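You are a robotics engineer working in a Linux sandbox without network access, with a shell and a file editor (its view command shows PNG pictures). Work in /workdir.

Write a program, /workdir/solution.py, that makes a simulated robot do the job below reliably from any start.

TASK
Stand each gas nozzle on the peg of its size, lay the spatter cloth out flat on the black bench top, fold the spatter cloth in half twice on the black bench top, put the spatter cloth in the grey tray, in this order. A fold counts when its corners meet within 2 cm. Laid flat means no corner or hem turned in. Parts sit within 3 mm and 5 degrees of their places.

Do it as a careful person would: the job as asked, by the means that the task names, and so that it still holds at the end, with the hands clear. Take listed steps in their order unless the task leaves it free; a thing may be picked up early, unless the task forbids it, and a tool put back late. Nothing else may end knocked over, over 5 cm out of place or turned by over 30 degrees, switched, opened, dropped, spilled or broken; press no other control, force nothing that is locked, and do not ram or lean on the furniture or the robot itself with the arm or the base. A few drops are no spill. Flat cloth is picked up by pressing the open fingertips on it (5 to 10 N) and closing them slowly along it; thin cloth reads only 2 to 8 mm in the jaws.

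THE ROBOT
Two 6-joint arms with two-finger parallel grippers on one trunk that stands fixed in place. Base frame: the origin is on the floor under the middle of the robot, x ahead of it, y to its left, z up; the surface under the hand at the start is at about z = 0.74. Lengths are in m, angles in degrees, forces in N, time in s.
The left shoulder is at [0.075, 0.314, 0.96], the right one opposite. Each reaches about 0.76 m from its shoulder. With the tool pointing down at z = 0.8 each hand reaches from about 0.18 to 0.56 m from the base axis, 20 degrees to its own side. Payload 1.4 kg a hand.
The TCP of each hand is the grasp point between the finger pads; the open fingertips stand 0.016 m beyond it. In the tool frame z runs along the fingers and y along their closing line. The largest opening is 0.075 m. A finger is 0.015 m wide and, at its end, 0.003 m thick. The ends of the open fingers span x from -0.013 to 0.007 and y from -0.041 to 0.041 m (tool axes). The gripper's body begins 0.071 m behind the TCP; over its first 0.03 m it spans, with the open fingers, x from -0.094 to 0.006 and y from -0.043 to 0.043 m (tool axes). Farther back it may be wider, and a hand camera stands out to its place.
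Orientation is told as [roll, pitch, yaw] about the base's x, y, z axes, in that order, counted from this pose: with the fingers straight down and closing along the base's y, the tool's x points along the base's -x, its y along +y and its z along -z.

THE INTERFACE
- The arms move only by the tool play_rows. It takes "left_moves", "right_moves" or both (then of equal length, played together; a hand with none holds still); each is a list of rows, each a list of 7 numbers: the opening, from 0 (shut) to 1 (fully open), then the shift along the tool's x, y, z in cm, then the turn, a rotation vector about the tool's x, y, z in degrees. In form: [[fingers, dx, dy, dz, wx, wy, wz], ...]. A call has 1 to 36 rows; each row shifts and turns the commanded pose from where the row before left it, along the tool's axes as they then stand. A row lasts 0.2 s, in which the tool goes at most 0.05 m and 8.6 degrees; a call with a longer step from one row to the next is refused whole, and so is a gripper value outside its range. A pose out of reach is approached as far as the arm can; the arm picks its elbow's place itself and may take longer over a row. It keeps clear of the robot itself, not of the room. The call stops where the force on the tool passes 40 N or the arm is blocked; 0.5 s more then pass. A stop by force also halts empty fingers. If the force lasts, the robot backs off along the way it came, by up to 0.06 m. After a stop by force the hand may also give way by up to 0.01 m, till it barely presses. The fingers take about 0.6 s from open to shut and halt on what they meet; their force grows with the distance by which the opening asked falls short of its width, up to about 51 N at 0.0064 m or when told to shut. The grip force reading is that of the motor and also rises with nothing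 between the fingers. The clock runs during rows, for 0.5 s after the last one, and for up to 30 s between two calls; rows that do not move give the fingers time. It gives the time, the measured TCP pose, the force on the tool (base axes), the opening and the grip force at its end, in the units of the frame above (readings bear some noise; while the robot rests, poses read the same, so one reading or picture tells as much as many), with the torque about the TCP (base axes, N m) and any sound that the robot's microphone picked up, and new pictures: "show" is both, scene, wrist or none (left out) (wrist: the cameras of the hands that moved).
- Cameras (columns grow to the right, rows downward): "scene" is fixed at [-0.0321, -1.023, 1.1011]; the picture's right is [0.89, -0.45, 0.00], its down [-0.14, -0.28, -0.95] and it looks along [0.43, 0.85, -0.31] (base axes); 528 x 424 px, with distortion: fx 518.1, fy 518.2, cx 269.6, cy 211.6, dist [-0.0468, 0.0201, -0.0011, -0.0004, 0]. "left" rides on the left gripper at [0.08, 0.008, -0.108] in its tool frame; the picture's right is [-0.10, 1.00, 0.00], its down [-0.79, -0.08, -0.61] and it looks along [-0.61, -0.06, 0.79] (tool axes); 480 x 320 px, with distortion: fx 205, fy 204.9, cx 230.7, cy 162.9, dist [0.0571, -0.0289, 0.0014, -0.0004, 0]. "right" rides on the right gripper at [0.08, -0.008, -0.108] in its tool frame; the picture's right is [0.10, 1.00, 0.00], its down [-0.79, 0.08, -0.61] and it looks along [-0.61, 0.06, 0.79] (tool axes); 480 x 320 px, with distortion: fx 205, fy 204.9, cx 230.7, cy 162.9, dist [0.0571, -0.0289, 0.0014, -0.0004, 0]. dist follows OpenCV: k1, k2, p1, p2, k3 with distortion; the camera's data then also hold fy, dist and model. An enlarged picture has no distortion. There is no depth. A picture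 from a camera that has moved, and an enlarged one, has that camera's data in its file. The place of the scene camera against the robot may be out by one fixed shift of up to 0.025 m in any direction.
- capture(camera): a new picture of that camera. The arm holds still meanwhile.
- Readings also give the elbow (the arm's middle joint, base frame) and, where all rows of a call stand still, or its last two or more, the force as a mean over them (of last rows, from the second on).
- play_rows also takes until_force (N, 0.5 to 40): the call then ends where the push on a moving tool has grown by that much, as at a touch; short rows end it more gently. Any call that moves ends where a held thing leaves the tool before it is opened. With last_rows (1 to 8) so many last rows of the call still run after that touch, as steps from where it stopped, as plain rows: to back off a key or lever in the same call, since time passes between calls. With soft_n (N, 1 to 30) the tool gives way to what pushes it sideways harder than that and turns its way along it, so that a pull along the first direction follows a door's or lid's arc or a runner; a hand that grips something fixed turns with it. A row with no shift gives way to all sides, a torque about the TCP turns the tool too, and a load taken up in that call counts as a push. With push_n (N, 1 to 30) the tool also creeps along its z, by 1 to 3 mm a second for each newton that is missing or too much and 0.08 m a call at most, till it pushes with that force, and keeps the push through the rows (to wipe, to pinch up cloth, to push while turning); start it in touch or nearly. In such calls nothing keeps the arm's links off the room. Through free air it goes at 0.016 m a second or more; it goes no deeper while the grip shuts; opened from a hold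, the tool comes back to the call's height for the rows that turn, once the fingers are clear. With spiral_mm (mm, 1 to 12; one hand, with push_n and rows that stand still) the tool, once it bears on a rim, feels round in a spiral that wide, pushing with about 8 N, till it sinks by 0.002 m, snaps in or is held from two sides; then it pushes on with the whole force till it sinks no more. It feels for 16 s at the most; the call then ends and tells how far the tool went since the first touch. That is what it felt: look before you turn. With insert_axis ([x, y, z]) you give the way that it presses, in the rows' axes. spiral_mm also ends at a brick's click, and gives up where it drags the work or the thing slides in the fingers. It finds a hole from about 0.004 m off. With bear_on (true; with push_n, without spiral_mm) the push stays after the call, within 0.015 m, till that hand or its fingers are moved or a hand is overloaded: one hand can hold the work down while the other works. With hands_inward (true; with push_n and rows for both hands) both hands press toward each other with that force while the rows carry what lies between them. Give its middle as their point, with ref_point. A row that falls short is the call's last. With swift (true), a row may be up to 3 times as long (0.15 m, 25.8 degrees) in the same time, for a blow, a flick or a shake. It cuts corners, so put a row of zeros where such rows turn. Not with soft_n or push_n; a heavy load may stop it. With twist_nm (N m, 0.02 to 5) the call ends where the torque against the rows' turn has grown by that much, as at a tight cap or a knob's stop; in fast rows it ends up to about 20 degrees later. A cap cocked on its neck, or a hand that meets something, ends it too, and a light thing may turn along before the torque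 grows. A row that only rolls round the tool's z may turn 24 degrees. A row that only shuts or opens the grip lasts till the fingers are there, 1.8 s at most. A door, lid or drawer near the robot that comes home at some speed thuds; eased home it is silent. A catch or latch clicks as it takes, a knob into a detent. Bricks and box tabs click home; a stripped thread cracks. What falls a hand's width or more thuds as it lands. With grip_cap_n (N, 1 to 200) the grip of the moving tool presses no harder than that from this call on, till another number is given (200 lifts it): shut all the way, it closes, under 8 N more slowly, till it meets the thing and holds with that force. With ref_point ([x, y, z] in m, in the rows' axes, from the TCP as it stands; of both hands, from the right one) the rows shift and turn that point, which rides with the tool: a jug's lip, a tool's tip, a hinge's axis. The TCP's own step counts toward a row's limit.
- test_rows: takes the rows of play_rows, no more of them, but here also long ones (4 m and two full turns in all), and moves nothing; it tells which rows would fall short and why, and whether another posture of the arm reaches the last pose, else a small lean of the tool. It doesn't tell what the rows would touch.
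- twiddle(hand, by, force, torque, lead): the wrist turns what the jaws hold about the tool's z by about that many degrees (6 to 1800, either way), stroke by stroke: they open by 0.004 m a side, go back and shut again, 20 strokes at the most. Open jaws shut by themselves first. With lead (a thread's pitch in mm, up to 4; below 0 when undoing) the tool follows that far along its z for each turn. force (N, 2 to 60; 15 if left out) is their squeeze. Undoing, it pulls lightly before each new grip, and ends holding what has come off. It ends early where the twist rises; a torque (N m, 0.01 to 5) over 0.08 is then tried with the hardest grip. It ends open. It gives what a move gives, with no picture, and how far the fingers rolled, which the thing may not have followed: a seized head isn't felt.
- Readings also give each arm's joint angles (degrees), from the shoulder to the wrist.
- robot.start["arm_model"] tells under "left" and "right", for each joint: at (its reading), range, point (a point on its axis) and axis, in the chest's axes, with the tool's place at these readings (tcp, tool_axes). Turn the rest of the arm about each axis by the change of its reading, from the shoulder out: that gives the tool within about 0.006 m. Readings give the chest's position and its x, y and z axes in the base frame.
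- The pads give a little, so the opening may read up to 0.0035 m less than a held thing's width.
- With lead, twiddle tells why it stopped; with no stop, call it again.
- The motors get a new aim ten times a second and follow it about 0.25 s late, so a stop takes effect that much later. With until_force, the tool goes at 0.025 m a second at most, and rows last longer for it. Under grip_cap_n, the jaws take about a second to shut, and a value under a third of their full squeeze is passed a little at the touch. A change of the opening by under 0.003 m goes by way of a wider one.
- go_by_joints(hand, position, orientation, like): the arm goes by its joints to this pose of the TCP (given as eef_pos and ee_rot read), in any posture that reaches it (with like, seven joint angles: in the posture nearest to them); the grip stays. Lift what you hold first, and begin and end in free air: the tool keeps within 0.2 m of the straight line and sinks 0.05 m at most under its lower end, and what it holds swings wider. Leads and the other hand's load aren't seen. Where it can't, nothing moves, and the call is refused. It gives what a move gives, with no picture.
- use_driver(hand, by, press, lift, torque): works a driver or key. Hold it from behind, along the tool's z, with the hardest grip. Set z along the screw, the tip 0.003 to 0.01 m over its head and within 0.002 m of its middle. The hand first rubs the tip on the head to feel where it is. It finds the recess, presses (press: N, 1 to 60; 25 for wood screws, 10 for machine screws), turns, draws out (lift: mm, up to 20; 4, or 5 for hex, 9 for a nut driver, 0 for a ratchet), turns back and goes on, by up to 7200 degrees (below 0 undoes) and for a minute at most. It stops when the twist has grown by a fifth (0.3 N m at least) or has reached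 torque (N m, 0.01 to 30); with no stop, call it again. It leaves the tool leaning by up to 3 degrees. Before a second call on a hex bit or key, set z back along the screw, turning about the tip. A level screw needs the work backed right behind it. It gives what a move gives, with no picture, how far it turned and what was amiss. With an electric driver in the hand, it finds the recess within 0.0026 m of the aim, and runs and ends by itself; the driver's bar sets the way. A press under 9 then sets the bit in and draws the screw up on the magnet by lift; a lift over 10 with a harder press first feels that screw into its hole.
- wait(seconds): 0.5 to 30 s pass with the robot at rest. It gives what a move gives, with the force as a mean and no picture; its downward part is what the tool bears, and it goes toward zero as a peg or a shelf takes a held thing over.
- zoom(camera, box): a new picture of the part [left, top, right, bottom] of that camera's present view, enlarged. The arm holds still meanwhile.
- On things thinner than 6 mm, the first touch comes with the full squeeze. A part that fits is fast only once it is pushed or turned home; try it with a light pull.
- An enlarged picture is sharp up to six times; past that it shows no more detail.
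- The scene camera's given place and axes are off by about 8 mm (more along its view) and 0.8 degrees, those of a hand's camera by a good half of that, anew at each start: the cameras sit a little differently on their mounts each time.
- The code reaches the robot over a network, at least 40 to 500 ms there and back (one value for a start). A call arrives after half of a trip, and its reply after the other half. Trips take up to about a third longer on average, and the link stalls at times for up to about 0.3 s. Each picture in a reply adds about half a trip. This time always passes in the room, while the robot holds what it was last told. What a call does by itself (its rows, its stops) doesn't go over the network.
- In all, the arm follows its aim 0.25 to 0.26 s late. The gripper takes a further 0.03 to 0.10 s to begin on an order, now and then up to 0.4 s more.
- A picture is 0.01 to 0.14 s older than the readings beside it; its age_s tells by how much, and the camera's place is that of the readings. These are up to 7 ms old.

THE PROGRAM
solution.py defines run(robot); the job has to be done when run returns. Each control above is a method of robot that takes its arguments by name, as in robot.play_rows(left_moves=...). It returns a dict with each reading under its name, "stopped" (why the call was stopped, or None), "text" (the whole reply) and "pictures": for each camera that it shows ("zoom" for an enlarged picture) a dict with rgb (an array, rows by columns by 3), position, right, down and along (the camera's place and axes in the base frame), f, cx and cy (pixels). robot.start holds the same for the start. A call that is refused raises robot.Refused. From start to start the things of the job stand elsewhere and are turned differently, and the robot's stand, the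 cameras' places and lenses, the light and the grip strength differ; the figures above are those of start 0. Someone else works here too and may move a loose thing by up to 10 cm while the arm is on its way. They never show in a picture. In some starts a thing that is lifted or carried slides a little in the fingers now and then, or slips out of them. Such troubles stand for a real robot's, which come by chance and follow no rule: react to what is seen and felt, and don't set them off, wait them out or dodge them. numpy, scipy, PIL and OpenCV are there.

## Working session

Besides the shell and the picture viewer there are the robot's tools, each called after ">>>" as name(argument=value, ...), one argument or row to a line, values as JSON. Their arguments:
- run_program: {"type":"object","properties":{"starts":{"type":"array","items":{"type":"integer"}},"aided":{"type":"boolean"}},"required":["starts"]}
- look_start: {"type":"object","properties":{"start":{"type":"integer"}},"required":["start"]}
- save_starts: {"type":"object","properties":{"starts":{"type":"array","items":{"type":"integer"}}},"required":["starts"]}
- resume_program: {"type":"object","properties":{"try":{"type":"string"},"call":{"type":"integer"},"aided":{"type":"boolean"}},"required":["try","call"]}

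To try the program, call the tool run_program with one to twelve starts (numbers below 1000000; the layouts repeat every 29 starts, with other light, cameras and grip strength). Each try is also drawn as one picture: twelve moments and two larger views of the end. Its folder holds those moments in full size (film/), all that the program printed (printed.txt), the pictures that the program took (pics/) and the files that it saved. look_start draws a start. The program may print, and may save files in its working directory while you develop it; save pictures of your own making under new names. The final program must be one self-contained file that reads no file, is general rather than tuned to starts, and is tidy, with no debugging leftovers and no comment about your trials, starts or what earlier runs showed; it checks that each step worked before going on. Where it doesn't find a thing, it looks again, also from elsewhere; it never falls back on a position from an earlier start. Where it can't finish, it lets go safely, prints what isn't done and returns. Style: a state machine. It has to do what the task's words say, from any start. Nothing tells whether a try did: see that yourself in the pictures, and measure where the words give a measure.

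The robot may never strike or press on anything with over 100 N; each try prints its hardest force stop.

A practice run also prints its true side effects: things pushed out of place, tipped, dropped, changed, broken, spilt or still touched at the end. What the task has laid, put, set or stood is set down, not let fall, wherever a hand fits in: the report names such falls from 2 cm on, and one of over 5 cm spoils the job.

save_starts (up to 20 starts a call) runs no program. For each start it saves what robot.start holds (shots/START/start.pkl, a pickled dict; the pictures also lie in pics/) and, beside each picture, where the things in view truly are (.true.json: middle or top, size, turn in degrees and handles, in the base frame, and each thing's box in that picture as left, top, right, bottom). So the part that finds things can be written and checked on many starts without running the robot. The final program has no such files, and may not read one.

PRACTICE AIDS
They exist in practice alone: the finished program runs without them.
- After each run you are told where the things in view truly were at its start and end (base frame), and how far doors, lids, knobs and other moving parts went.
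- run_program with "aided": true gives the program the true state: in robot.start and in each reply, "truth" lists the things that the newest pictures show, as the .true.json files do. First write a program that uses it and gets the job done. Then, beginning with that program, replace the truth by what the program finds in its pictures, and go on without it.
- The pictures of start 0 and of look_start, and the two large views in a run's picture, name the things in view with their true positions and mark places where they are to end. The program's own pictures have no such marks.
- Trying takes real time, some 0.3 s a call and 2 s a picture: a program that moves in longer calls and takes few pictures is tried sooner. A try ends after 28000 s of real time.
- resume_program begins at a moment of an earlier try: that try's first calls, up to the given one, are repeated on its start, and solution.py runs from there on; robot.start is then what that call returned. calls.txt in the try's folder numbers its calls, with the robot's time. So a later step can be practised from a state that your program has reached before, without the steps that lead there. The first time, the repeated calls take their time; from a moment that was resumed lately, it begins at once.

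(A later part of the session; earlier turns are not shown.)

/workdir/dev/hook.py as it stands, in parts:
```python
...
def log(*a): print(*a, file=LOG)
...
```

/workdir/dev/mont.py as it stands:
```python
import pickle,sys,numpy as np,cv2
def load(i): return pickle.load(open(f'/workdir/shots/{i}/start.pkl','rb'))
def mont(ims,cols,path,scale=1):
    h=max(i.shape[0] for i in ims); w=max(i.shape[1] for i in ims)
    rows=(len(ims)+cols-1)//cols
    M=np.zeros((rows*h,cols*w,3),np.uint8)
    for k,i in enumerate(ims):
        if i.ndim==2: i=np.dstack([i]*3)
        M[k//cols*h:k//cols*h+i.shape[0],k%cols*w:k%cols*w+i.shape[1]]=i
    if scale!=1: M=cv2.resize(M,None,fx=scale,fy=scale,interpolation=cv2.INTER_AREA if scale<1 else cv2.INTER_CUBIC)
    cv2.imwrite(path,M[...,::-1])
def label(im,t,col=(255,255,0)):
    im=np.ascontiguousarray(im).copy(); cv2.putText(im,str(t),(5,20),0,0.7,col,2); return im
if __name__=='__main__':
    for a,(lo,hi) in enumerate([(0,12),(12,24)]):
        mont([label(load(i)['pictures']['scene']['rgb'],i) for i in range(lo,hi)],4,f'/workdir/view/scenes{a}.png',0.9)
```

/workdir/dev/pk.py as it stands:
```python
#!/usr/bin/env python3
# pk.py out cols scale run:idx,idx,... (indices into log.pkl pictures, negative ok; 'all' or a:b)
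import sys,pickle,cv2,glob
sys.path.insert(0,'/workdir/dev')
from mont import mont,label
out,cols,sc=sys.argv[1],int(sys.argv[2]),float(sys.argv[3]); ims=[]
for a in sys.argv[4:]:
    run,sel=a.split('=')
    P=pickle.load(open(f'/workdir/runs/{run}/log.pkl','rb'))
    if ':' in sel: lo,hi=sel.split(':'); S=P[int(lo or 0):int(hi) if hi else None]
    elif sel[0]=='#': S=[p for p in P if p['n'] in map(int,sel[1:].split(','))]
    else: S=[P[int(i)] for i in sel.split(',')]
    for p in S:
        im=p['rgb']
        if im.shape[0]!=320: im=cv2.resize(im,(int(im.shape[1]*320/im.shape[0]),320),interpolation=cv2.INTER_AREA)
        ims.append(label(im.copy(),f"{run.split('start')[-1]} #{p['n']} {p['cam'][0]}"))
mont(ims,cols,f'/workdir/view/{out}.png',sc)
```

>>> run_program(
  starts=[2,6,9,17,1,3,5,14,16,24],
  aided=true,
)

```text
start 2: the program ran to its end; ended at 366 s after 268 calls; force stops 2, the hardest at 40 N; side effects: none; picture: runs/036_start2/film.png
truly, at the start (base frame, m): ten millimetre gas nozzle middle [0.421, 0.461, 0.756], turned -51.0 degrees; thirteen millimetre gas nozzle middle [0.381, 0.414, 0.758], turned 133.0 degrees; sixteen millimetre gas nozzle middle [0.37, 0.327, 0.759], turned -24.0 degrees; nineteen millimetre gas nozzle middle [0.494, 0.387, 0.761], turned 112.0 degrees; twenty-two millimetre gas nozzle middle [0.334, 0.464, 0.762], turned -111.0 degrees; twenty-five millimetre gas nozzle middle [0.301, 0.36, 0.763], turned 32.0 degrees; spatter cloth middle [0.414, -0.014, 0.745], its own corners [[0.381, -0.046, 0.744], [0.294, -0.241, 0.741], [0.309, -0.109, 0.742], [0.571, 0.214, 0.765]], 52% lying open; black bench top top [0.55, -0.03, 0.74], turned -90.0 degrees; grey tray top [0.408, -0.443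, 0.744], turned -104.0 degrees; wide bush middle [0.395, 0.79, 0.757], turned -90.0 degrees; corner boss middle [0.45, 0.79, 0.757], turned -90.0 degrees; wide bush middle [0.395, 0.84, 0.757], turned -90.0 degrees; slotted top plate middle [0.32, 0.885, 0.766], turned -90.0 degrees; corner boss middle [0.5, 0.79, 0.757], turned -90.0 degrees
truly, at the end (base frame, m): ten millimetre gas nozzle middle [0.285, 0.26, 0.77], turned -36.0 degrees; thirteen millimetre gas nozzle middle [0.339, 0.26, 0.772], turned 146.0 degrees; sixteen millimetre gas nozzle middle [0.391, 0.26, 0.773], turned -76.0 degrees; nineteen millimetre gas nozzle middle [0.482, 0.446, 0.751], turned -44.0 degrees; twenty-two millimetre gas nozzle middle [0.497, 0.26, 0.776], turned -98.0 degrees; twenty-five millimetre gas nozzle middle [0.55, 0.26, 0.777], turned 31.0 degrees; spatter cloth middle [0.414, -0.014, 0.745], its own corners [[0.381, -0.046, 0.744], [0.294, -0.241, 0.741], [0.309, -0.109, 0.742], [0.571, 0.214, 0.765]], 52% lying open; grey tray top [0.408, -0.443, 0.744], turned -104.0 degrees; grey tray middle [0.408, -0.443, 0.757], turned -104.0 degrees; wide bush middle [0.395, 0.79, 0.757], turned -90.0 degrees
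found [10, 13, 16, 19, 22, 25] 13
#13 25 t0 y74,75 w-1.2 cam[1, 1, 2] 1.0 in[0.1, 0.1, 1.5] 0.5 end[0.8, 0.6, 3.5] F3.8 c8 0.7
#37 22 t10 y1,4 w-0.8 cam[0, 0, 0] 1.0 in[0.5, 0.3, 0.3] 0.7 end[1.8, -1.5, 13.6] F9.3 c11 w-1.2 cam[1, -1, 0] 1.0 in[1.3, 0.1, 0.2] 0.7 end[5.1, 1.3, 11.6] F8.0 c7 w-1.2 cam[0, 0, 0] 1.0 in[0.6, 0.0, 0.8] 0.4 end[1.2, 2.1, 3.9] F8.5 c11 0.7
#92 19 t10 y1,3 TROUBLE the 19 mm nozzle has slipped out
#128 16 t0 y55,2 w-1.0 cam[0, -1, 0] 0.8 in[0.9, 0.5, 0.1] 0.6 end[-1.1, -0.5, 4.0] F8.0 c9 0.7
#153 13 t0 y-81,-79 w-0.9 cam[-1, 0, 1] 0.6 in[0.5, 0.7, 0.8] 0.7 end[1.4, -0.2, 16.8] F7.0 c7 w-0.9 cam[-1, 0, 1] 0.5 in[1.2, 0.4, -0.3] 0.7 end[-0.0, 3.3, -1.7] F25.2 c7 0.6
#187 10 t0 y-46,-51 TROUBLE the 10 mm nozzle is not where it was
#216 10 t0 y-56,-51 w-0.8 cam[1, 1, 1] 0.8 in[-0.4, 0.4, -1.4] 0.7 end[-1.7, 4.5, 1.5] F0.9 c10 0.7
real 533

start 6: the program ran to its end; ended at 244 s after 207 calls; force stops 0; side effects: none; picture: runs/036_start6/film.png
truly, at the start (base frame, m): ten millimetre gas nozzle middle [0.524, 0.439, 0.756], turned 126.0 degrees; thirteen millimetre gas nozzle middle [0.65, 0.454, 0.758], turned 172.0 degrees; sixteen millimetre gas nozzle middle [0.439, 0.428, 0.759], turned -138.0 degrees; nineteen millimetre gas nozzle middle [0.31, 0.47, 0.761], turned 123.0 degrees; twenty-two millimetre gas nozzle middle [0.426, 0.492, 0.762], turned -53.0 degrees; twenty-five millimetre gas nozzle middle [0.329, 0.597, 0.763], turned 134.0 degrees; spatter cloth middle [0.445, 0.08, 0.745], its own corners [[0.406, 0.056, 0.744], [0.279, -0.116, 0.741], [0.322, 0.01, 0.742], [0.648, 0.268, 0.765]], 51% lying open; black bench top top [0.6, 0.07, 0.74], turned -90.0 degrees; grey tray top [0.451, -0.37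, 0.744], turned -90.0 degrees; grey tray middle [0.451, -0.37, 0.757], turned -90.0 degrees
truly, at the end (base frame, m): ten millimetre gas nozzle middle [0.336, 0.36, 0.77], turned 102.0 degrees; thirteen millimetre gas nozzle middle [0.388, 0.36, 0.772], turned 167.0 degrees; sixteen millimetre gas nozzle middle [0.441, 0.36, 0.773], turned -138.0 degrees; nineteen millimetre gas nozzle middle [0.494, 0.359, 0.775], turned 129.0 degrees; twenty-two millimetre gas nozzle middle [0.547, 0.359, 0.776], turned -53.0 degrees; twenty-five millimetre gas nozzle middle [0.6, 0.36, 0.777], turned 130.0 degrees; spatter cloth middle [0.445, 0.08, 0.745], its own corners [[0.406, 0.056, 0.744], [0.279, -0.116, 0.741], [0.322, 0.01, 0.742], [0.648, 0.268, 0.765]], 51% lying open; black bench top top [0.6, 0.07, 0.74], turned -90.0 degrees; grey tray top [0.451, -0.37, 0.744], turned -90.0 degrees; grey tray middle [0.451, -0.37, 0.757], turned -90.0 degrees
found [10, 13, 16, 19, 22, 25] 13
#13 25 t20 y-3,-4 w-1.2 cam[-1, -1, 0] 1.0 in[0.2, -0.1, 2.3] 0.6 end[5.9, 1.8, 10.4] F8.4 c7 w-1.2 cam[1, -1, 0] 0.9 in[-0.8, -0.6, 3.7] 0.6 end[3.7, -1.0, 0.7] F2.2 c10 0.7
#51 22 t10 y-3,-4 w-0.9 cam[0, -1, 0] 1.0 in[0.2, 0.2, 0.1] 0.6 end[2.1, 1.6, 15.4] F8.7 c10 w-0.9 cam[0, 0, -1] 1.0 in[0.5, 0.3, 0.1] 0.7 end[4.4, 3.0, 14.2] F10.2 c9 w-0.9 cam[0, 0, 0] 0.9 in[0.5, 0.3, 0.1] 0.7 end[-0.9, -0.0, 1.9] F3.9 c8 0.8
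#103 19 t10 y-7,-3 w-1.2 cam[0, 0, 0] 0.9 in[0.4, -0.1, 1.7] 0.6 end[-0.4, 0.2, 0.5] F1.8 c6 0.7
#125 16 t0 y-82,-82 TROUBLE the 16 mm nozzle is not where it was
#133 16 t0 y-82,-82 w-0.8 cam[0, -1, 1] 0.7 in[0.2, 0.2, 1.0] 0.6 end[0.2, 0.8, 3.0] F6.8 c6 0.8
#155 13 t35 y4,0 w-1.1 cam[-1, 0, 1] 0.9 in[0.1, -0.2, 2.4] 0.9 end[0.2, 0.6, 0.6] F10.1 c6 0.9
#180 10 t0 y76,52 w-1.1 cam[0, 1, 1] 1.0 in[0.3, 0.2, -0.6] 0.5 end[-1.6, -1.9, 3.4] F19.3 c10 0.7
real 368

start 9: the program ran to its end; ended at 195 s after 197 calls; force stops 0; side effects: none; picture: runs/036_start9/film.png
truly, at the start (base frame, m): ten millimetre gas nozzle middle [0.324, 0.467, 0.756], turned -64.0 degrees; thirteen millimetre gas nozzle middle [0.531, 0.441, 0.758], turned 64.0 degrees; sixteen millimetre gas nozzle middle [0.394, 0.433, 0.759], turned 120.0 degrees; nineteen millimetre gas nozzle middle [0.451, 0.391, 0.761], turned 170.0 degrees; twenty-two millimetre gas nozzle middle [0.674, 0.578, 0.762], turned 68.0 degrees; twenty-five millimetre gas nozzle middle [0.646, 0.404, 0.763], turned -13.0 degrees; spatter cloth middle [0.481, 0.056, 0.745], its own corners [[0.445, 0.027, 0.744], [0.34, -0.159, 0.741], [0.368, -0.029, 0.742], [0.659, 0.268, 0.765]], 51% lying open; black bench top top [0.6, 0.02, 0.74], turned -90.0 degrees; grey tray top [0.552, -0.376, 0.744], turned -103.0 degrees
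truly, at the end (base frame, m): ten millimetre gas nozzle middle [0.335, 0.31, 0.77], turned -64.0 degrees; thirteen millimetre gas nozzle middle [0.388, 0.31, 0.772], turned 38.0 degrees; sixteen millimetre gas nozzle middle [0.441, 0.31, 0.773], turned 120.0 degrees; nineteen millimetre gas nozzle middle [0.494, 0.309, 0.775], turned 167.0 degrees; twenty-two millimetre gas nozzle middle [0.551, 0.31, 0.783], turned 46.0 degrees; twenty-five millimetre gas nozzle middle [0.601, 0.31, 0.777], turned -22.0 degrees; spatter cloth middle [0.481, 0.056, 0.745], its own corners [[0.445, 0.027, 0.744], [0.34, -0.159, 0.741], [0.368, -0.029, 0.742], [0.659, 0.268, 0.765]], 51% lying open; grey tray top [0.552, -0.376, 0.744], turned -103.0 degrees; grey tray middle [0.552, -0.376, 0.757], turned -103.0 degrees
found [10, 13, 16, 19, 22, 25] 13
#13 25 t35 y10,1 w-0.8 cam[-2, -1, 2] 0.9 in[-0.2, 0.2, 0.8] 0.7 end[0.8, 0.7, 0.7] F4.8 c8 0.7
#38 22 t49 y24,1 w-1.4 cam[-2, -1, 2] 0.8 in[0.3, 0.0, -0.1] 0.6 end[3.7, -0.0, 4.8] F7.8 c6 TROUBLE the 22 mm nozzle is not seen on its peg
#82 19 t0 y3,1 w-1.2 cam[1, 0, -1] 0.9 in[0.8, 0.2, -0.2] 0.5 end[0.3, 0.2, 2.8] F3.6 c8 0.7
#106 16 t0 y82,81 w-1.0 cam[0, 0, 0] 0.9 in[1.2, -0.0, 1.5] 0.6 end[0.4, -0.6, 2.3] F7.7 c7 0.7
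#129 13 t0 y96,71 w-0.8 cam[0, 0, 1] 0.9 in[1.1, 0.2, 1.0] 0.6 end[0.1, -0.5, 3.3] F7.8 c6 0.6
#154 10 t0 y52,52 w-1.0 cam[0, 0, 0] 0.9 in[0.1, 0.1, 0.4] 0.7 end[-0.6, -0.3, 2.6] F9.6 c10 0.6
real 279

start 17: the program ran to its end; ended at 404 s after 270 calls; force stops 1, the hardest at 42 N; side effects: none; picture: runs/036_start17/film.png
truly, at the start (base frame, m): ten millimetre gas nozzle middle [0.581, 0.482, 0.756], turned 22.0 degrees; thirteen millimetre gas nozzle middle [0.456, 0.399, 0.758], turned -76.0 degrees; sixteen millimetre gas nozzle middle [0.408, 0.298, 0.759], turned 171.0 degrees; nineteen millimetre gas nozzle middle [0.53, 0.393, 0.761], turned 13.0 degrees; twenty-two millimetre gas nozzle middle [0.595, 0.36, 0.762], turned 129.0 degrees; twenty-five millimetre gas nozzle middle [0.286, 0.37, 0.763], turned 22.0 degrees; spatter cloth middle [0.406, -0.053, 0.745], its own corners [[0.367, -0.079, 0.744], [0.246, -0.255, 0.741], [0.285, -0.128, 0.742], [0.602, 0.142, 0.765]], 52% lying open; black bench top top [0.55, -0.08, 0.74], turned -90.0 degrees; grey tray top [0.437, -0.46, 0.744], turned -85.0 degrees; wide bush middle [0.395, 0.74, 0.757], turned -90.0 degrees; corner boss middle [0.45, 0.74, 0.757], turned -90.0 degrees; wide bush middle [0.395, 0.79, 0.757], turned -90.0 degrees; slotted top plate middle [0.32, 0.835, 0.766], turned -90.0 degrees; corner boss middle [0.5, 0.74, 0.757], turned -90.0 degrees; corner boss middle [0.45, 0.79, 0.757], turned -90.0 degrees; grey tray middle [0.437, -0.46, 0.757], turned -85.0 degrees
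truly, at the end (base frame, m): ten millimetre gas nozzle middle [0.307, 0.207, 0.763], turned 88.0 degrees; thirteen millimetre gas nozzle middle [0.339, 0.21, 0.772], turned -80.0 degrees; sixteen millimetre gas nozzle middle [0.391, 0.21, 0.773], turned 176.0 degrees; nineteen millimetre gas nozzle middle [0.444, 0.21, 0.775], turned 37.0 degrees; twenty-two millimetre gas nozzle middle [0.497, 0.21, 0.776], turned 132.0 degrees; twenty-five millimetre gas nozzle middle [0.55, 0.21, 0.777], turned 24.0 degrees; spatter cloth middle [0.406, -0.053, 0.745], its own corners [[0.367, -0.079, 0.744], [0.246, -0.255, 0.741], [0.285, -0.128, 0.742], [0.602, 0.142, 0.765]], 52% lying open; black bench top top [0.55, -0.08, 0.74], turned -90.0 degrees; grey tray top [0.437, -0.46, 0.744], turned -85.0 degrees; grey tray middle [0.437, -0.46, 0.757], turned -85.0 degrees; wide bush middle [0.395, 0.74, 0.757], turned -90.0 degrees; corner boss middle [0.45, 0.74, 0.757], turned -90.0 degrees; corner boss middle [0.5, 0.74, 0.757], turned -90.0 degrees
found [10, 13, 16, 19, 22, 25] 15
#15 25 t0 y68,69 w-1.2 cam[0, 1, 1] 0.9 in[-0.4, 0.4, 1.8] 0.4 end[-2.0, -0.1, 2.8] F-0.9 c8 0.7
#39 22 t20 y-3,-2 w-1.2 cam[0, 0, 1] 1.0 in[1.1, 0.4, -0.4] 0.6 end[6.7, -2.3, 13.5] F7.6 c11 w-1.1 cam[0, 0, 1] 1.0 in[1.9, 0.1, -1.2] 0.7 end[-0.1, -0.1, 1.3] F3.2 c7 0.8
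#78 19 t10 y1,-3 TROUBLE the 19 mm nozzle is not where it was
#90 19 t10 y-8,-3 w-0.9 cam[1, 0, 1] 0.9 in[-0.9, 0.5, -1.1] 0.6 end[-0.7, 0.3, 2.5] F7.7 c9 0.7
#115 16 t0 y80,84 w-0.8 cam[1, -1, 1] 0.9 in[1.0, 0.4, 1.1] 0.6 end[-2.4, -2.8, 3.1] F-0.4 c7 0.7
#139 13 t0 y74,72 w-0.8 cam[1, -1, 1] 0.9 in[1.2, 0.5, 0.6] 0.6 end[-8.5, 1.3, 17.1] F7.8 c7 w-0.8 cam[1, 0, 0] 0.9 in[0.7, 0.4, 1.1] 0.6 end[-2.6, -2.1, -0.9] F24.5 c6 0.6
#174 10 t20 y0,-2 w-0.9 cam[0, 0, 0] 0.8 in[-1.3, 0.2, 0.3] 0.9 end[-2.0, 0.9, 13.8] F-0.3 c9 w-0.9 cam[0, 0, 0] 0.8 in[-1.4, 0.4, -0.1] 0.8 end[8.2, -8.6, 10.5] F0.8 c11 w-0.9 cam[0, -1, 0] 0.9 in[-1.2, 0.4, -0.1] 0.7 end[0.1, -0.1, 15.7] F4.2 c7 TROUBLE the 10 mm nozzle does not go on its peg
real 570

start 1: the program ran to its end; ended at 90 s after 49 calls; force stops 0; side effects: none; picture: runs/036_start1/film.png
truly, at the start (base frame, m): ten millimetre gas nozzle middle [0.388, 0.447, 0.756], turned -37.0 degrees; thirteen millimetre gas nozzle middle [0.467, 0.362, 0.758], turned -84.0 degrees; sixteen millimetre gas nozzle middle [0.412, 0.398, 0.759], turned -49.0 degrees; nineteen millimetre gas nozzle middle [0.491, 0.42, 0.761], turned -2.0 degrees; twenty-two millimetre gas nozzle middle [0.573, 0.395, 0.762], turned 152.0 degrees; twenty-five millimetre gas nozzle middle [0.499, 0.472, 0.763], turned 113.0 degrees; spatter cloth middle [0.43, 0.041, 0.745], its own corners [[0.397, 0.009, 0.744], [0.306, -0.185, 0.741], [0.324, -0.053, 0.742], [0.591, 0.266, 0.765]], 51% lying open; black bench top top [0.55, 0.02, 0.74], turned -90.0 degrees; grey tray top [0.436, -0.385, 0.744], turned -109.0 degrees
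truly, at the end (base frame, m): ten millimetre gas nozzle middle [0.388, 0.447, 0.756], turned -37.0 degrees; thirteen millimetre gas nozzle middle [0.467, 0.362, 0.758], turned -84.0 degrees; sixteen millimetre gas nozzle middle [0.412, 0.398, 0.759], turned -49.0 degrees; nineteen millimetre gas nozzle middle [0.491, 0.42, 0.761], turned -2.0 degrees; twenty-two millimetre gas nozzle middle [0.573, 0.395, 0.762], turned 152.0 degrees; twenty-five millimetre gas nozzle middle [0.499, 0.472, 0.763], turned 113.0 degrees; spatter cloth middle [0.398, 0.022, 0.742], its own corners [[0.19, 0.222, 0.741], [0.259, -0.201, 0.741], [0.585, -0.182, 0.741], [0.541, 0.253, 0.741]], 96% lying open; black bench top top [0.55, 0.02, 0.74], turned -90.0 degrees; grey tray top [0.436, -0.385, 0.744], turned -109.0 degrees; grey tray middle [0.436, -0.385, 0.757], turned -109.0 degrees
#20 pinch [('l', 2.2)]
#30 pinch [('r', 2.2)]
#36 laid sides [429, 327, 437, 352] c0 [190, 222, 1] 0.96 25
  seen [427, 330, 447, 355] [7, 2, 1, 1] False
Traceback (most recent call last):
  File "solution.py", line 1863, in run
    try: go(y)
         ~~^^^
  File "solution.py", line 1909, in go
    else: cloth(y)
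          ~~~~~^^^
  File "solution.py", line 1895, in cloth
    W.lay_flat(O); y.cloth('laid')
    ~~~~~~~~~~^^^
  File "solution.py", line 1629, in lay_flat
    self.drape(self.take_near_hem(outline) if open_out else self.take_turned_hem(outline))
               ~~~~~~~~~~~~~~~~~~^^^^^^^^^
  File "solution.py", line 1613, in take_near_hem
    self.take(zip(self.arms, outline.corners()), self.HEM)
    ~~~~~~~~~^^^^^^^^^^^^^^^^^^^^^^^^^^^^^^^^^^^^^^^^^^^^^
  File "solution.py", line 1556, in take
    hands = Hands(*todo)
  File "solution.py", line 1051, in __init__
    self.arms, self.link = arms, arms[0].link
                                 ~~~~^^^
IndexError: tuple index out of range

real 238

start 3: the program ran to its end; ended at 87 s after 50 calls; force stops 0; side effects: none; picture: runs/036_start3/film.png
truly, at the start (base frame, m): ten millimetre gas nozzle middle [0.576, 0.411, 0.756], turned 22.0 degrees; thirteen millimetre gas nozzle middle [0.347, 0.555, 0.758], turned 43.0 degrees; sixteen millimetre gas nozzle middle [0.516, 0.437, 0.759], turned 3.0 degrees; nineteen millimetre gas nozzle middle [0.486, 0.507, 0.761], turned 97.0 degrees; twenty-two millimetre gas nozzle middle [0.401, 0.509, 0.762], turned -118.0 degrees; twenty-five millimetre gas nozzle middle [0.506, 0.582, 0.763], turned 49.0 degrees; spatter cloth middle [0.509, 0.082, 0.745], its own corners [[0.477, 0.049, 0.744], [0.394, -0.148, 0.741], [0.406, -0.016, 0.742], [0.662, 0.312, 0.765]], 51% lying open; black bench top top [0.6, 0.07, 0.74], turned -90.0 degrees; grey tray top [0.519, -0.32, 0.744], turned -85.0 degrees
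truly, at the end (base frame, m): ten millimetre gas nozzle middle [0.576, 0.411, 0.756], turned 22.0 degrees; thirteen millimetre gas nozzle middle [0.347, 0.555, 0.758], turned 43.0 degrees; sixteen millimetre gas nozzle middle [0.516, 0.437, 0.759], turned 3.0 degrees; nineteen millimetre gas nozzle middle [0.486, 0.507, 0.761], turned 97.0 degrees; twenty-two millimetre gas nozzle middle [0.401, 0.509, 0.762], turned -118.0 degrees; twenty-five millimetre gas nozzle middle [0.506, 0.582, 0.763], turned 49.0 degrees; spatter cloth middle [0.451, 0.071, 0.741], its own corners [[0.244, 0.269, 0.74], [0.302, -0.16, 0.741], [0.65, -0.126, 0.741], [0.594, 0.309, 0.741]], 100% lying open; black bench top top [0.6, 0.07, 0.74], turned -90.0 degrees; grey tray top [0.519, -0.32, 0.744], turned -85.0 degrees; grey tray middle [0.519, -0.32, 0.757], turned -85.0 degrees
#18 pinch [('l', 2.4)]
#31 pinch [('r', 2.2)]
#37 laid sides [433, 350, 439, 352] c0 [244, 269, 0] 1.0 7
  seen [436, 357, 447, 355] [2, 5, 1, 3] True
Traceback (most recent call last):
  File "solution.py", line 1863, in run
    try: go(y)
         ~~^^^
  File "solution.py", line 1909, in go
    else: cloth(y)
          ~~~~~^^^
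  File "solution.py", line 1897, in cloth
    W.fold(c, W.FIRST_FOLD, SHORT, False); y.cloth('f1'); both('  used', mm(W.note['used']), 'moved', mm(np.subtract(W.note['far2'], W.note['far'])))
    ~~~~~~^^^^^^^^^^^^^^^^^^^^^^^^^^^^^^^
  File "solution.py", line 1655, in fold
    near = self.take(zip(self.arms, corners), pinch)
  File "solution.py", line 1556, in take
    hands = Hands(*todo)
  File "solution.py", line 1051, in __init__
    self.arms, self.link = arms, arms[0].link
                                 ~~~~^^^
IndexError: tuple index out of range

real 222

start 5: the program ran to its end; ended at 77 s after 48 calls; force stops 0; side effects: none; picture: runs/036_start5/film.png
truly, at the start (base frame, m): ten millimetre gas nozzle middle [0.416, 0.41, 0.756], turned 133.0 degrees; thirteen millimetre gas nozzle middle [0.365, 0.492, 0.758], turned -154.0 degrees; sixteen millimetre gas nozzle middle [0.306, 0.417, 0.759], turned -116.0 degrees; nineteen millimetre gas nozzle middle [0.567, 0.499, 0.761], turned -131.0 degrees; twenty-two millimetre gas nozzle middle [0.473, 0.343, 0.762], turned -62.0 degrees; twenty-five millimetre gas nozzle middle [0.604, 0.345, 0.763], turned -87.0 degrees; spatter cloth middle [0.462, -0.047, 0.745], its own corners [[0.424, -0.073, 0.744], [0.306, -0.252, 0.741], [0.343, -0.124, 0.742], [0.654, 0.153, 0.765]], 52% lying open; black bench top top [0.6, -0.03, 0.74], turned -90.0 degrees; grey tray top [0.469, -0.455, 0.744], turned -95.0 degrees; wide bush middle [0.445, 0.79, 0.757], turned -90.0 degrees; corner boss middle [0.5, 0.79, 0.757], turned -90.0 degrees
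truly, at the end (base frame, m): ten millimetre gas nozzle middle [0.416, 0.41, 0.756], turned 133.0 degrees; thirteen millimetre gas nozzle middle [0.365, 0.492, 0.758], turned -154.0 degrees; sixteen millimetre gas nozzle middle [0.306, 0.417, 0.759], turned -116.0 degrees; nineteen millimetre gas nozzle middle [0.567, 0.499, 0.761], turned -131.0 degrees; twenty-two millimetre gas nozzle middle [0.473, 0.343, 0.762], turned -62.0 degrees; twenty-five millimetre gas nozzle middle [0.604, 0.345, 0.763], turned -87.0 degrees; spatter cloth middle [0.439, -0.031, 0.742], its own corners [[0.232, 0.153, 0.736], [0.301, -0.249, 0.741], [0.644, -0.219, 0.741], [0.568, 0.208, 0.741]], 97% lying open; black bench top top [0.6, -0.03, 0.74], turned -90.0 degrees; grey tray top [0.469, -0.455, 0.744], turned -95.0 degrees; grey tray middle [0.469, -0.455, 0.757], turned -95.0 degrees
#18 pinch [('l', 2.7)]
#29 pinch [('r', 2.3)]
#35 laid sides [408, 344, 434, 341] c0 [232, 153, -4] 0.97 17
  seen [403, 355, 442, 337] [15, 1, 6, 1] False
Traceback (most recent call last):
  File "solution.py", line 1863, in run
    try: go(y)
         ~~^^^
  File "solution.py", line 1909, in go
    else: cloth(y)
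          ~~~~~^^^
  File "solution.py", line 1895, in cloth
    W.lay_flat(O); y.cloth('laid')
    ~~~~~~~~~~^^^
  File "solution.py", line 1629, in lay_flat
    self.drape(self.take_near_hem(outline) if open_out else self.take_turned_hem(outline))
               ~~~~~~~~~~~~~~~~~~^^^^^^^^^
  File "solution.py", line 1613, in take_near_hem
    self.take(zip(self.arms, outline.corners()), self.HEM)
    ~~~~~~~~~^^^^^^^^^^^^^^^^^^^^^^^^^^^^^^^^^^^^^^^^^^^^^
  File "solution.py", line 1556, in take
    hands = Hands(*todo)
  File "solution.py", line 1051, in __init__
    self.arms, self.link = arms, arms[0].link
                                 ~~~~^^^
IndexError: tuple index out of range

real 188

start 14: the program ran to its end; ended at 42 s after 20 calls; force stops 0; side effects: spatter cloth is still touched; picture: runs/036_start14/film.png
truly, at the start (base frame, m): ten millimetre gas nozzle middle [0.405, 0.496, 0.756], turned 58.0 degrees; thirteen millimetre gas nozzle middle [0.295, 0.395, 0.758], turned -3.0 degrees; sixteen millimetre gas nozzle middle [0.34, 0.44, 0.759], turned -85.0 degrees; nineteen millimetre gas nozzle middle [0.488, 0.425, 0.761], turned 105.0 degrees; twenty-two millimetre gas nozzle middle [0.538, 0.446, 0.762], turned 90.0 degrees; twenty-five millimetre gas nozzle middle [0.411, 0.404, 0.763], turned 34.0 degrees; spatter cloth middle [0.346, 0.026, 0.745], its own corners [[0.308, 0.0, 0.744], [0.187, -0.177, 0.741], [0.226, -0.05, 0.742], [0.541, 0.222, 0.765]], 52% lying open; black bench top top [0.5, 0.02, 0.74], turned -90.0 degrees; grey tray top [0.422, -0.388, 0.744], turned -93.0 degrees; wide bush middle [0.345, 0.84, 0.757], turned -90.0 degrees; corner boss middle [0.4, 0.84, 0.757], turned -90.0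 degrees; wide bush middle [0.345, 0.89, 0.757], turned -90.0 degrees
truly, at the end (base frame, m): ten millimetre gas nozzle middle [0.405, 0.496, 0.756], turned 58.0 degrees; thirteen millimetre gas nozzle middle [0.295, 0.395, 0.758], turned -3.0 degrees; sixteen millimetre gas nozzle middle [0.34, 0.44, 0.759], turned -85.0 degrees; nineteen millimetre gas nozzle middle [0.488, 0.425, 0.761], turned 105.0 degrees; twenty-two millimetre gas nozzle middle [0.538, 0.446, 0.762], turned 90.0 degrees; twenty-five millimetre gas nozzle middle [0.411, 0.404, 0.763], turned 34.0 degrees; spatter cloth middle [0.337, 0.035, 0.757], its own corners [[0.294, 0.128, 0.839], [0.187, -0.174, 0.741], [0.226, -0.045, 0.742], [0.517, 0.235, 0.763]], 55% lying open; black bench top top [0.5, 0.02, 0.74], turned -90.0 degrees; grey tray top [0.422, -0.388, 0.744], turned -93.0 degrees; grey tray middle [0.422, -0.388, 0.757], turned -93.0 degrees
#17 pinch [('l', 2.6)]
#20 TROUBLE a corner of the cloth is not where it was
real 95

start 16: the program ran to its end; ended at 84 s after 47 calls; force stops 0; side effects: none; picture: runs/036_start16/film.png
truly, at the start (base frame, m): ten millimetre gas nozzle middle [0.509, 0.462, 0.756], turned 104.0 degrees; thirteen millimetre gas nozzle middle [0.572, 0.454, 0.758], turned 134.0 degrees; sixteen millimetre gas nozzle middle [0.584, 0.519, 0.759], turned -167.0 degrees; nineteen millimetre gas nozzle middle [0.449, 0.542, 0.761], turned -46.0 degrees; twenty-two millimetre gas nozzle middle [0.389, 0.542, 0.762], turned -120.0 degrees; twenty-five millimetre gas nozzle middle [0.351, 0.387, 0.763], turned 68.0 degrees; spatter cloth middle [0.45, 0.046, 0.745], its own corners [[0.417, 0.014, 0.744], [0.323,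 -0.178, 0.741], [0.342, -0.046, 0.742], [0.614, 0.269, 0.765]], 51% lying open; black bench top top [0.6, 0.02, 0.74], turned -90.0 degrees; grey tray top [0.45, -0.38, 0.744], turned -72.0 degrees; wide bush middle [0.445, 0.84, 0.757], turned -90.0 degrees; grey tray middle [0.45, -0.38, 0.757], turned -72.0 degrees
truly, at the end (base frame, m): ten millimetre gas nozzle middle [0.509, 0.462, 0.756], turned 104.0 degrees; thirteen millimetre gas nozzle middle [0.572, 0.454, 0.758], turned 134.0 degrees; sixteen millimetre gas nozzle middle [0.584, 0.519, 0.759], turned -167.0 degrees; nineteen millimetre gas nozzle middle [0.449, 0.542, 0.761], turned -46.0 degrees; twenty-two millimetre gas nozzle middle [0.389, 0.542, 0.762], turned -120.0 degrees; twenty-five millimetre gas nozzle middle [0.351, 0.387, 0.763], turned 68.0 degrees; spatter cloth middle [0.448, 0.025, 0.741], its own corners [[0.239, 0.218, 0.738], [0.323, -0.177, 0.741], [0.647, -0.171, 0.741], [0.587, 0.264, 0.741]], 98% lying open; black bench top top [0.6, 0.02, 0.74], turned -90.0 degrees; grey tray top [0.45, -0.38, 0.744], turned -72.0 degrees; grey tray middle [0.45, -0.38, 0.757], turned -72.0 degrees
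#17 pinch [('l', 2.6)]
#28 pinch [('r', 3.0)]
#34 laid sides [404, 324, 439, 351] c0 [239, 218, -2] 0.98 21
  seen [400, 355, 446, 351] [7, 1, 3, 2] False
Traceback (most recent call last):
  File "solution.py", line 1863, in run
    try: go(y)
         ~~^^^
  File "solution.py", line 1909, in go
    else: cloth(y)
          ~~~~~^^^
  File "solution.py", line 1895, in cloth
    W.lay_flat(O); y.cloth('laid')
    ~~~~~~~~~~^^^
  File "solution.py", line 1629, in lay_flat
    self.drape(self.take_near_hem(outline) if open_out else self.take_turned_hem(outline))
               ~~~~~~~~~~~~~~~~~~^^^^^^^^^
  File "solution.py", line 1613, in take_near_hem
    self.take(zip(self.arms, outline.corners()), self.HEM)
    ~~~~~~~~~^^^^^^^^^^^^^^^^^^^^^^^^^^^^^^^^^^^^^^^^^^^^^
  File "solution.py", line 1556, in take
    hands = Hands(*todo)
  File "solution.py", line 1051, in __init__
    self.arms, self.link = arms, arms[0].link
                                 ~~~~^^^
IndexError: tuple index out of range

real 206

start 24: the program ran to its end; ended at 17 s after 11 calls; force stops 0; side effects: none; picture: runs/036_start24/film.png
truly, at the start (base frame, m): ten millimetre gas nozzle middle [0.445, 0.476, 0.756], turned -54.0 degrees; thirteen millimetre gas nozzle middle [0.465, 0.385, 0.758], turned 42.0 degrees; sixteen millimetre gas nozzle middle [0.304, 0.328, 0.759], turned -142.0 degrees; nineteen millimetre gas nozzle middle [0.616, 0.382, 0.761], turned 107.0 degrees; twenty-two millimetre gas nozzle middle [0.546, 0.419, 0.762], turned 110.0 degrees; twenty-five millimetre gas nozzle middle [0.381, 0.366, 0.763], turned -153.0 degrees; spatter cloth middle [0.501, -0.042, 0.745], its own corners [[0.464, -0.07, 0.744], [0.352, -0.252, 0.741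], [0.384, -0.123, 0.742], [0.686, 0.163, 0.765]], 52% lying open; black bench top top [0.6, -0.03, 0.74], turned -90.0 degrees; grey tray top [0.484, -0.429, 0.744], turned -70.0 degrees; grey tray middle [0.484, -0.429, 0.757], turned -70.0 degrees; wide bush middle [0.445, 0.79, 0.757], turned -90.0 degrees
truly, at the end (base frame, m): ten millimetre gas nozzle middle [0.445, 0.476, 0.756], turned -54.0 degrees; thirteen millimetre gas nozzle middle [0.465, 0.385, 0.758], turned 42.0 degrees; sixteen millimetre gas nozzle middle [0.304, 0.328, 0.759], turned -142.0 degrees; nineteen millimetre gas nozzle middle [0.616, 0.382, 0.761], turned 107.0 degrees; twenty-two millimetre gas nozzle middle [0.546, 0.419, 0.762], turned 110.0 degrees; twenty-five millimetre gas nozzle middle [0.381, 0.366, 0.763], turned -153.0 degrees; spatter cloth middle [0.501, -0.042, 0.745], its own corners [[0.464, -0.07, 0.744], [0.352, -0.252, 0.741], [0.384, -0.123, 0.742], [0.686, 0.163, 0.765]], 52% lying open; black bench top top [0.6, -0.03, 0.74], turned -90.0 degrees; grey tray top [0.484, -0.429, 0.744], turned -70.0 degrees; grey tray middle [0.484, -0.429, 0.757], turned -70.0 degrees
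#11 TROUBLE a corner of the cloth is not where it was
real 22
```

```bash
cd /workdir && cat > dev/lg.py <<'E'
#!/usr/bin/env python3
# lg.py run from to : compact log
import sys,re
run,a,b=sys.argv[1],int(sys.argv[2]),int(sys.argv[3]); on=False
for l in open(f'/workdir/runs/{run}/log.txt'):
    m=re.match(r'#(\d+) t=',l)
    if m: on=a<=int(m.group(1))<=b
    if on:
        l=re.sub(r"play_rows |'|_moves|, |t=\S+ ",lambda m:' ' if m.group(0)==', ' else '',l.rstrip())
        l=re.sub(r'(-?)0\.(\d{4}|\d{3}|\d{2}|\d)\b(?=[ \]][^F]*\] \[)',lambda m:m.group(0),l)
        print(l[:int(sys.argv[4]) if len(sys.argv)>4 else 200])
E
chmod +x dev/lg.py; dev/lg.py 036_start6 51 102 230; dev/lg.py 036_start2 100 106 400; dev/pk.py a 4 .62 036_start6=#63,64,76,77,101,102 036_start2=#97,99
```

```text
#51 zoom {camera: left box: [172 76 291 156]}
#13 25 t20 y-3,-4 w-1.2 cam[-1 -1 0] 1.0 in[0.2 -0.1 2.3] 0.6 end[5.9 1.8 10.4] F8.4 c7 w-1.2 cam[1 -1 0] 0.9 in[-0.8 -0.6 3.7] 0.6 end[3.7 -1.0 0.7] F2.2 c10 0.7
#52 {left: 6} | l [0.4276 0.4884 0.8454] [0.0 -9.9 -2.9] F[3.0 1.8 0.3] w0.0442 0.2
#53 zoom {camera: left box: [183 63 279 127]}
#54 {left: 4} | l [0.4284 0.4917 0.8099] [0.4 -10.3 -3.1] F[2.1 1.0 1.1] w0.0442 0.1
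#55 zoom {camera: left box: [176 81 282 152]}
#56 {left: 4} | l [0.4241 0.4905 0.7671] [-0.2 -9.2 -3.0] F[-1.6 -1.1 1.2] w0.0442 0.1
#57 {left: 1} | l [0.4231 0.492 0.7649] [-0.3 -9.1 -2.9] F[0.1 -0.2 0.3] w0.0442 0.0
#58 {left: 1 grip_cap_n: 200} | l [0.4228 0.4924 0.7648] [-0.6 -9.2 -2.7] F[-0.5 -1.1 2.2] w0.0277 50.5
#59 {left: 4} | l [0.4177 0.4895 0.8264] [-1.1 -7.6 -2.8] F[0.4 0.0 -2.1] w0.0277 49.9
#60 {left: 6} | l [0.5442 0.3587 0.8538] [0.1 -10.5 -3.7] F[-5.5 -0.6 -1.1] w0.0277 49.7
#61 {left: 1} | l [0.5466 0.3588 0.8402] [0.1 -8.8 -3.5] F[-3.9 -1.2 -0.6] w0.0277 50.0
#62 {left: 3} | l [0.5486 0.3602 0.8153] [0.1 -9.6 -3.3] F[1.6 0.0 0.9] w0.0277 49.8
#63 {left: 1} | l [0.5448 0.3587 0.8059] [-0.2 -8.8 -3.4] F[-1.5 -0.5 0.2] w0.0277 50.0
#64 capture {camera: left}
#65 zoom {camera: left box: [176 116 290 193]}
#66 {left: 1} | l [0.544 0.3593 0.8] [-0.3 -8.1 -3.6] F[-5.2 -1.2 -1.4] w0.0277 49.6
#67 {left: 1} | l [0.547 0.3601 0.7973] [-0.3 -7.8 -3.6] F[-3.2 -0.6 -0.4] w0.0277 49.6
#68 {left: 1} | l [0.5486 0.3597 0.7971] [-0.2 -8.2 -3.4] F[0.7 0.4 0.3] w0.0277 49.9
#69 {left: 1} | l [0.5447 0.3604 0.7899] [-0.2 -7.7 -3.3] F[1.6 0.5 -0.4] w0.0277 50.6
#70 {left: 1} | l [0.545 0.3598 0.7918] [-0.2 -7.6 -3.3] F[-3.5 -0.4 -0.9] w0.0277 50.2
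#71 {left: 1} | l [0.5458 0.3599 0.7958] [-0.2 -7.6 -3.3] F[-2.0 0.5 -1.0] w0.0277 50.1
#72 {left: 4} | l [0.5483 0.3606 0.7931] [-0.1 -8.2 -3.3] F[-1.9 -0.4 0.8] w0.0277 50.2
#73 {left: 6} | l [0.5482 0.3602 0.7922] [-0.1 -8.6 -3.4] F[1.7 0.3 8.2] w0.0277 49.3
#74 {left: 6} | l [0.5484 0.3599 0.7913] [-0.1 -8.7 -3.4] F[-4.9 -0.6 11.0] w0.0277 50.4
#75 {left: 3 push_n: 10 spiral_mm: 4 insert_axis: [0.15078404645341378 6.585102154759052e-05 0.9885667235947089]} | l [0.5481 0.3614 0.792] [-0.4 -10.0 -3.5] F[2.1 -0.3 8.7] w0.0277 50.3 {the left tool went since the first touch: 
#76 {left: 2} | l [0.5437 0.3595 0.7904] [-0.6 -7.7 -3.3] F[-2.2 0.8 -0.5] w0.0277 50.4
#77 {left: 2} | l [0.5359 0.3589 0.8029] [-0.6 -5.1 -3.4] F[-5.1 0.0 -0.6] w0.0277 50.2
#78 capture {camera: left}
#79 zoom {camera: left box: [176 116 290 193]}
#80 {left: 3} | l [0.5451 0.3603 0.797] [0.1 -7.4 -3.1] F[3.1 0.9 -0.6] w0.0277 50.4
#81 {left: 1} | l [0.5446 0.3585 0.7938] [-0.3 -7.6 -3.3] F[3.2 1.3 -0.4] w0.0277 49.7
#82 {left: 1} | l [0.5455 0.359 0.7958] [-0.1 -8.5 -3.2] F[3.1 0.6 -1.2] w0.0277 49.4
#83 {left: 1} | l [0.5457 0.3575 0.7957] [-0.4 -8.5 -3.5] F[-1.1 0.8 -1.0] w0.0277 49.7
#84 {left: 1} | l [0.546 0.3583 0.7967] [-0.4 -8.5 -3.5] F[1.3 -0.1 -1.6] w0.0277 49.9
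#85 {left: 4} | l [0.5491 0.3581 0.7959] [-0.3 -9.1 -3.5] F[-3.0 0.1 -1.8] w0.0277 49.8
#86 {left: 7} | l [0.5502 0.3595 0.7924] [-0.2 -9.5 -3.4] F[-4.1 0.5 3.9] w0.0277 50.1
#87 {left: 6} | l [0.5505 0.3581 0.7919] [-0.1 -9.5 -3.4] F[0.0 0.4 8.6] w0.0277 49.7
#88 {left: 3 push_n: 10 spiral_mm: 4 insert_axis: [0.15869757445461616 0.0016418528270349957 0.9873258753732301]} | l [0.5503 0.3615 0.792] [-0.3 -10.3 -3.6] F[2.0 -1.1 10.2] w0.0277 50.0 {the left tool went since the first touch:
#89 {left: 2} | l [0.5436 0.3602 0.7888] [-0.4 -7.9 -3.4] F[-0.8 0.7 -0.6] w0.0277 50.0
#90 {left: 2} | l [0.5378 0.3578 0.8041] [-0.7 -5.8 -3.0] F[3.8 0.9 -0.8] w0.0277 50.1
#91 capture {camera: left}
#92 zoom {camera: left box: [176 116 290 192]}
#93 {left: 2} | l [0.5434 0.3587 0.7993] [-0.4 -7.3 -3.0] F[-1.5 -0.8 -1.3] w0.0277 49.3
#94 {left: 1} | l [0.5484 0.3589 0.7988] [-0.2 -8.5 -3.1] F[-0.6 -0.1 -0.1] w0.0277 49.9
#95 {left: 1} | l [0.5473 0.3582 0.7975] [-0.3 -8.3 -2.7] F[-4.3 -0.4 -0.8] w0.0277 50.2
#96 {left: 1} | l [0.5474 0.3584 0.7974] [-0.3 -8.3 -2.9] F[-2.2 0.7 -0.5] w0.0277 49.7
#97 {left: 1} | l [0.5464 0.3583 0.7953] [-0.3 -8.2 -2.9] F[3.6 0.2 -0.1] w0.0277 49.3
#98 {left: 3} | l [0.5449 0.3589 0.7895] [-0.4 -7.8 -3.1] F[-2.5 -0.4 -0.7] w0.0277 49.2
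#99 {left: 5} | l [0.5458 0.3585 0.7798] [-0.5 -7.7 -3.1] F[2.0 0.1 3.3] w0.0277 50.1
#100 {left: 2} | l [0.5457 0.3584 0.7794] [-0.5 -7.7 -3.1] F[1.4 0.4 3.9] w0.0277 50.1
#101 {left: 1} | l [0.545 0.3589 0.7797] [-0.5 -7.5 -3.0] F[-2.1 0.1 0.4] w0.0386 0.1
#102 {left: 5} | l [0.545 0.3582 0.8242] [-0.8 -7.7 -3.0] F[0.9 0.3 -0.7] w0.0386 0.0
#100 {left: 4} | l [0.4892 0.3837 0.8295] [0.6 -8.6 0.8] F[0.0 0.0 -1.3] w0.0 24.2
#101 {left: 3} | l [0.4891 0.381 0.8328] [0.5 -9.1 0.6] F[-2.2 -1.1 0.4] w0.0 24.4 {stopped: stopped in row 1 (left hand): the held thing left the tool; the commanded pose is now the measured one stopped in row 1 (left hand): the held thing left the tool; the commanded pose is now the measured one}
#102 {left: 4} | l [0.4394 0.2609 0.8358] [0.6 -8.3 3.1] F[1.5 -0.3 0.3] w0.0 24.7
#92 19 t10 y1,3 TROUBLE the 19 mm nozzle has slipped out
#103 {left: 6} | l [0.3346 0.4083 0.9247] [1.5 -0.1 0.5] F[0.3 -0.7 0.0] w0.075 0.0
#104 capture {camera: left}
#105 zoom {camera: left box: [126 74 222 138]}
#106 zoom {camera: left box: [188 75 284 139]}bash: dev/pk.py: Permission denied
```

```bash
cd /workdir && chmod +x dev/*.py; grep -h "spiral" runs/036_start{2,6,17}/log.txt | sed -e "s/.*first touch': //" -e "s/'the left.*//" | cut -c1-260; dev/pk.py a 4 .62 036_start6=#64,65,103,207 036_start2=#97,104 036_start14=-1 036_start24=-1; dev/lg.py 036_start2 94 100; dev/lg.py 036_start24 9 11 300
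```

```text
[0.001, 0.0, -0.0006]}
[0.0001, 0.0005, -0.0003]}
[-0.0005, 0.0003, -0.0027]}
[0.0003, 0.001, 0.0004]}
[0.0008, 0.0001, -0.001]}
[0.0003, 0.0005, 0.0001]}
[0.0003, 0.0005, 0.0]}
[-0.0028, -0.0001, -0.0139], 'stopped in row 3 (left hand)': 'it sank and bears again, or is held from two sides; the commanded pose is now the measured one'}
[0.0009, -0.0003, 0.0002]}
[-0.0025, -0.0018, -0.0141], 'stopped in row 3 (left hand)': 'it sank and bears again, or is held from two sides; the commanded pose is now the measured one'}
[0.0007, -0.0002, -0.0005], 'stops so far': '1, the hardest at 42 N'}
#196 t=289.2 play_rows {'left_moves': 3, 'push_n': 10, 'spiral_mm': 4, 'insert_axis': [0.3096776101021224, 0.010445212208380527, 0.9507842422670667]} | l [0.2791, 0.207, 0.7884] [-1.0, -18.4, -2.6] F[0.0, -0.9, -0.3] w0.0157 51.7 {'left hand out of reach, appr
[0.0034, -0.0069, -0.0055], 'stops so far': '1, the hardest at 42 N'}
#222 t=343.8 play_rows {'left_moves': 3, 'push_n': 10, 'spiral_mm': 4, 'insert_axis': [0.30682947879300587, 0.006603400157925993, 0.9517415962591773]} | l [0.2817, 0.2067, 0.7906] [-0.9, -18.8, -1.9] F[-0.8, -0.2, 4.2] w0.0157 52.2 {'left hand out of reach, ap
#94 zoom {camera: left box: [175 53 275 120]}
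#95 {left: 4} | l [0.494 0.3884 0.8114] [1.3 -11.2 1.1] F[0.2 0.6 0.8] w0.0415 0.1
#96 zoom {camera: left box: [170 71 284 146]}
#97 {left: 4} | l [0.4888 0.3866 0.7645] [0.7 -9.0 0.8] F[-0.7 -0.6 0.7] w0.0415 0.0
#98 {left: 1} | l [0.4905 0.3863 0.7639] [0.7 -9.4 0.8] F[-2.3 0.1 0.3] w0.0415 0.1
#99 {left: 1 grip_cap_n: 200} | l [0.4907 0.3866 0.7641] [0.8 -9.4 0.8] F[-1.7 0.1 0.2] w0.0248 49.7
#100 {left: 4} | l [0.4892 0.3837 0.8295] [0.6 -8.6 0.8] F[0.0 0.0 -1.3] w0.0 24.2
#9 capture {camera: left}
#10 {left: 10} | l [0.4827 -0.0645 0.8379] [0.9 -23.7 -43.8] F[-2.4 3.8 -0.8] w0.0452 0.0
#11 zoom {camera: left box: [49 0 324 183]}
#11 TROUBLE a corner of the cloth is not where it was
Traceback (most recent call last):
  File "solution.py" line 1863 in run
    try: go(y)
         ~~^^^
  File "solution.py" line 1909 in go
    else: cloth(y)
          ~~~~~^^^
  File "solution.py" line 1895 in cloth
    W.lay_flat(O); y.cloth(laid)
    ~~~~~~~~~~^^^
  File "solution.py" line 1629 in lay_flat
    self.drape(self.take_near_hem(outline) if open_out else self.take_turned_hem(outline))
                                                            ~~~~~~~~~~~~~~~~~~~~^^^^^^^^^
  File "solution.py" line 1604 in take_turned_hem
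    self.take({first: flap} self.FLAP)
    ~~~~~~~~~^^^^^^^^^^^^^^^^^^^^^^^^^^
  File "solution.py" line 1561 in take
    raise Trouble(a corner of the cloth is not where it was)
<run_path>.Trouble: a corner of the cloth is not where it was

real 22
```

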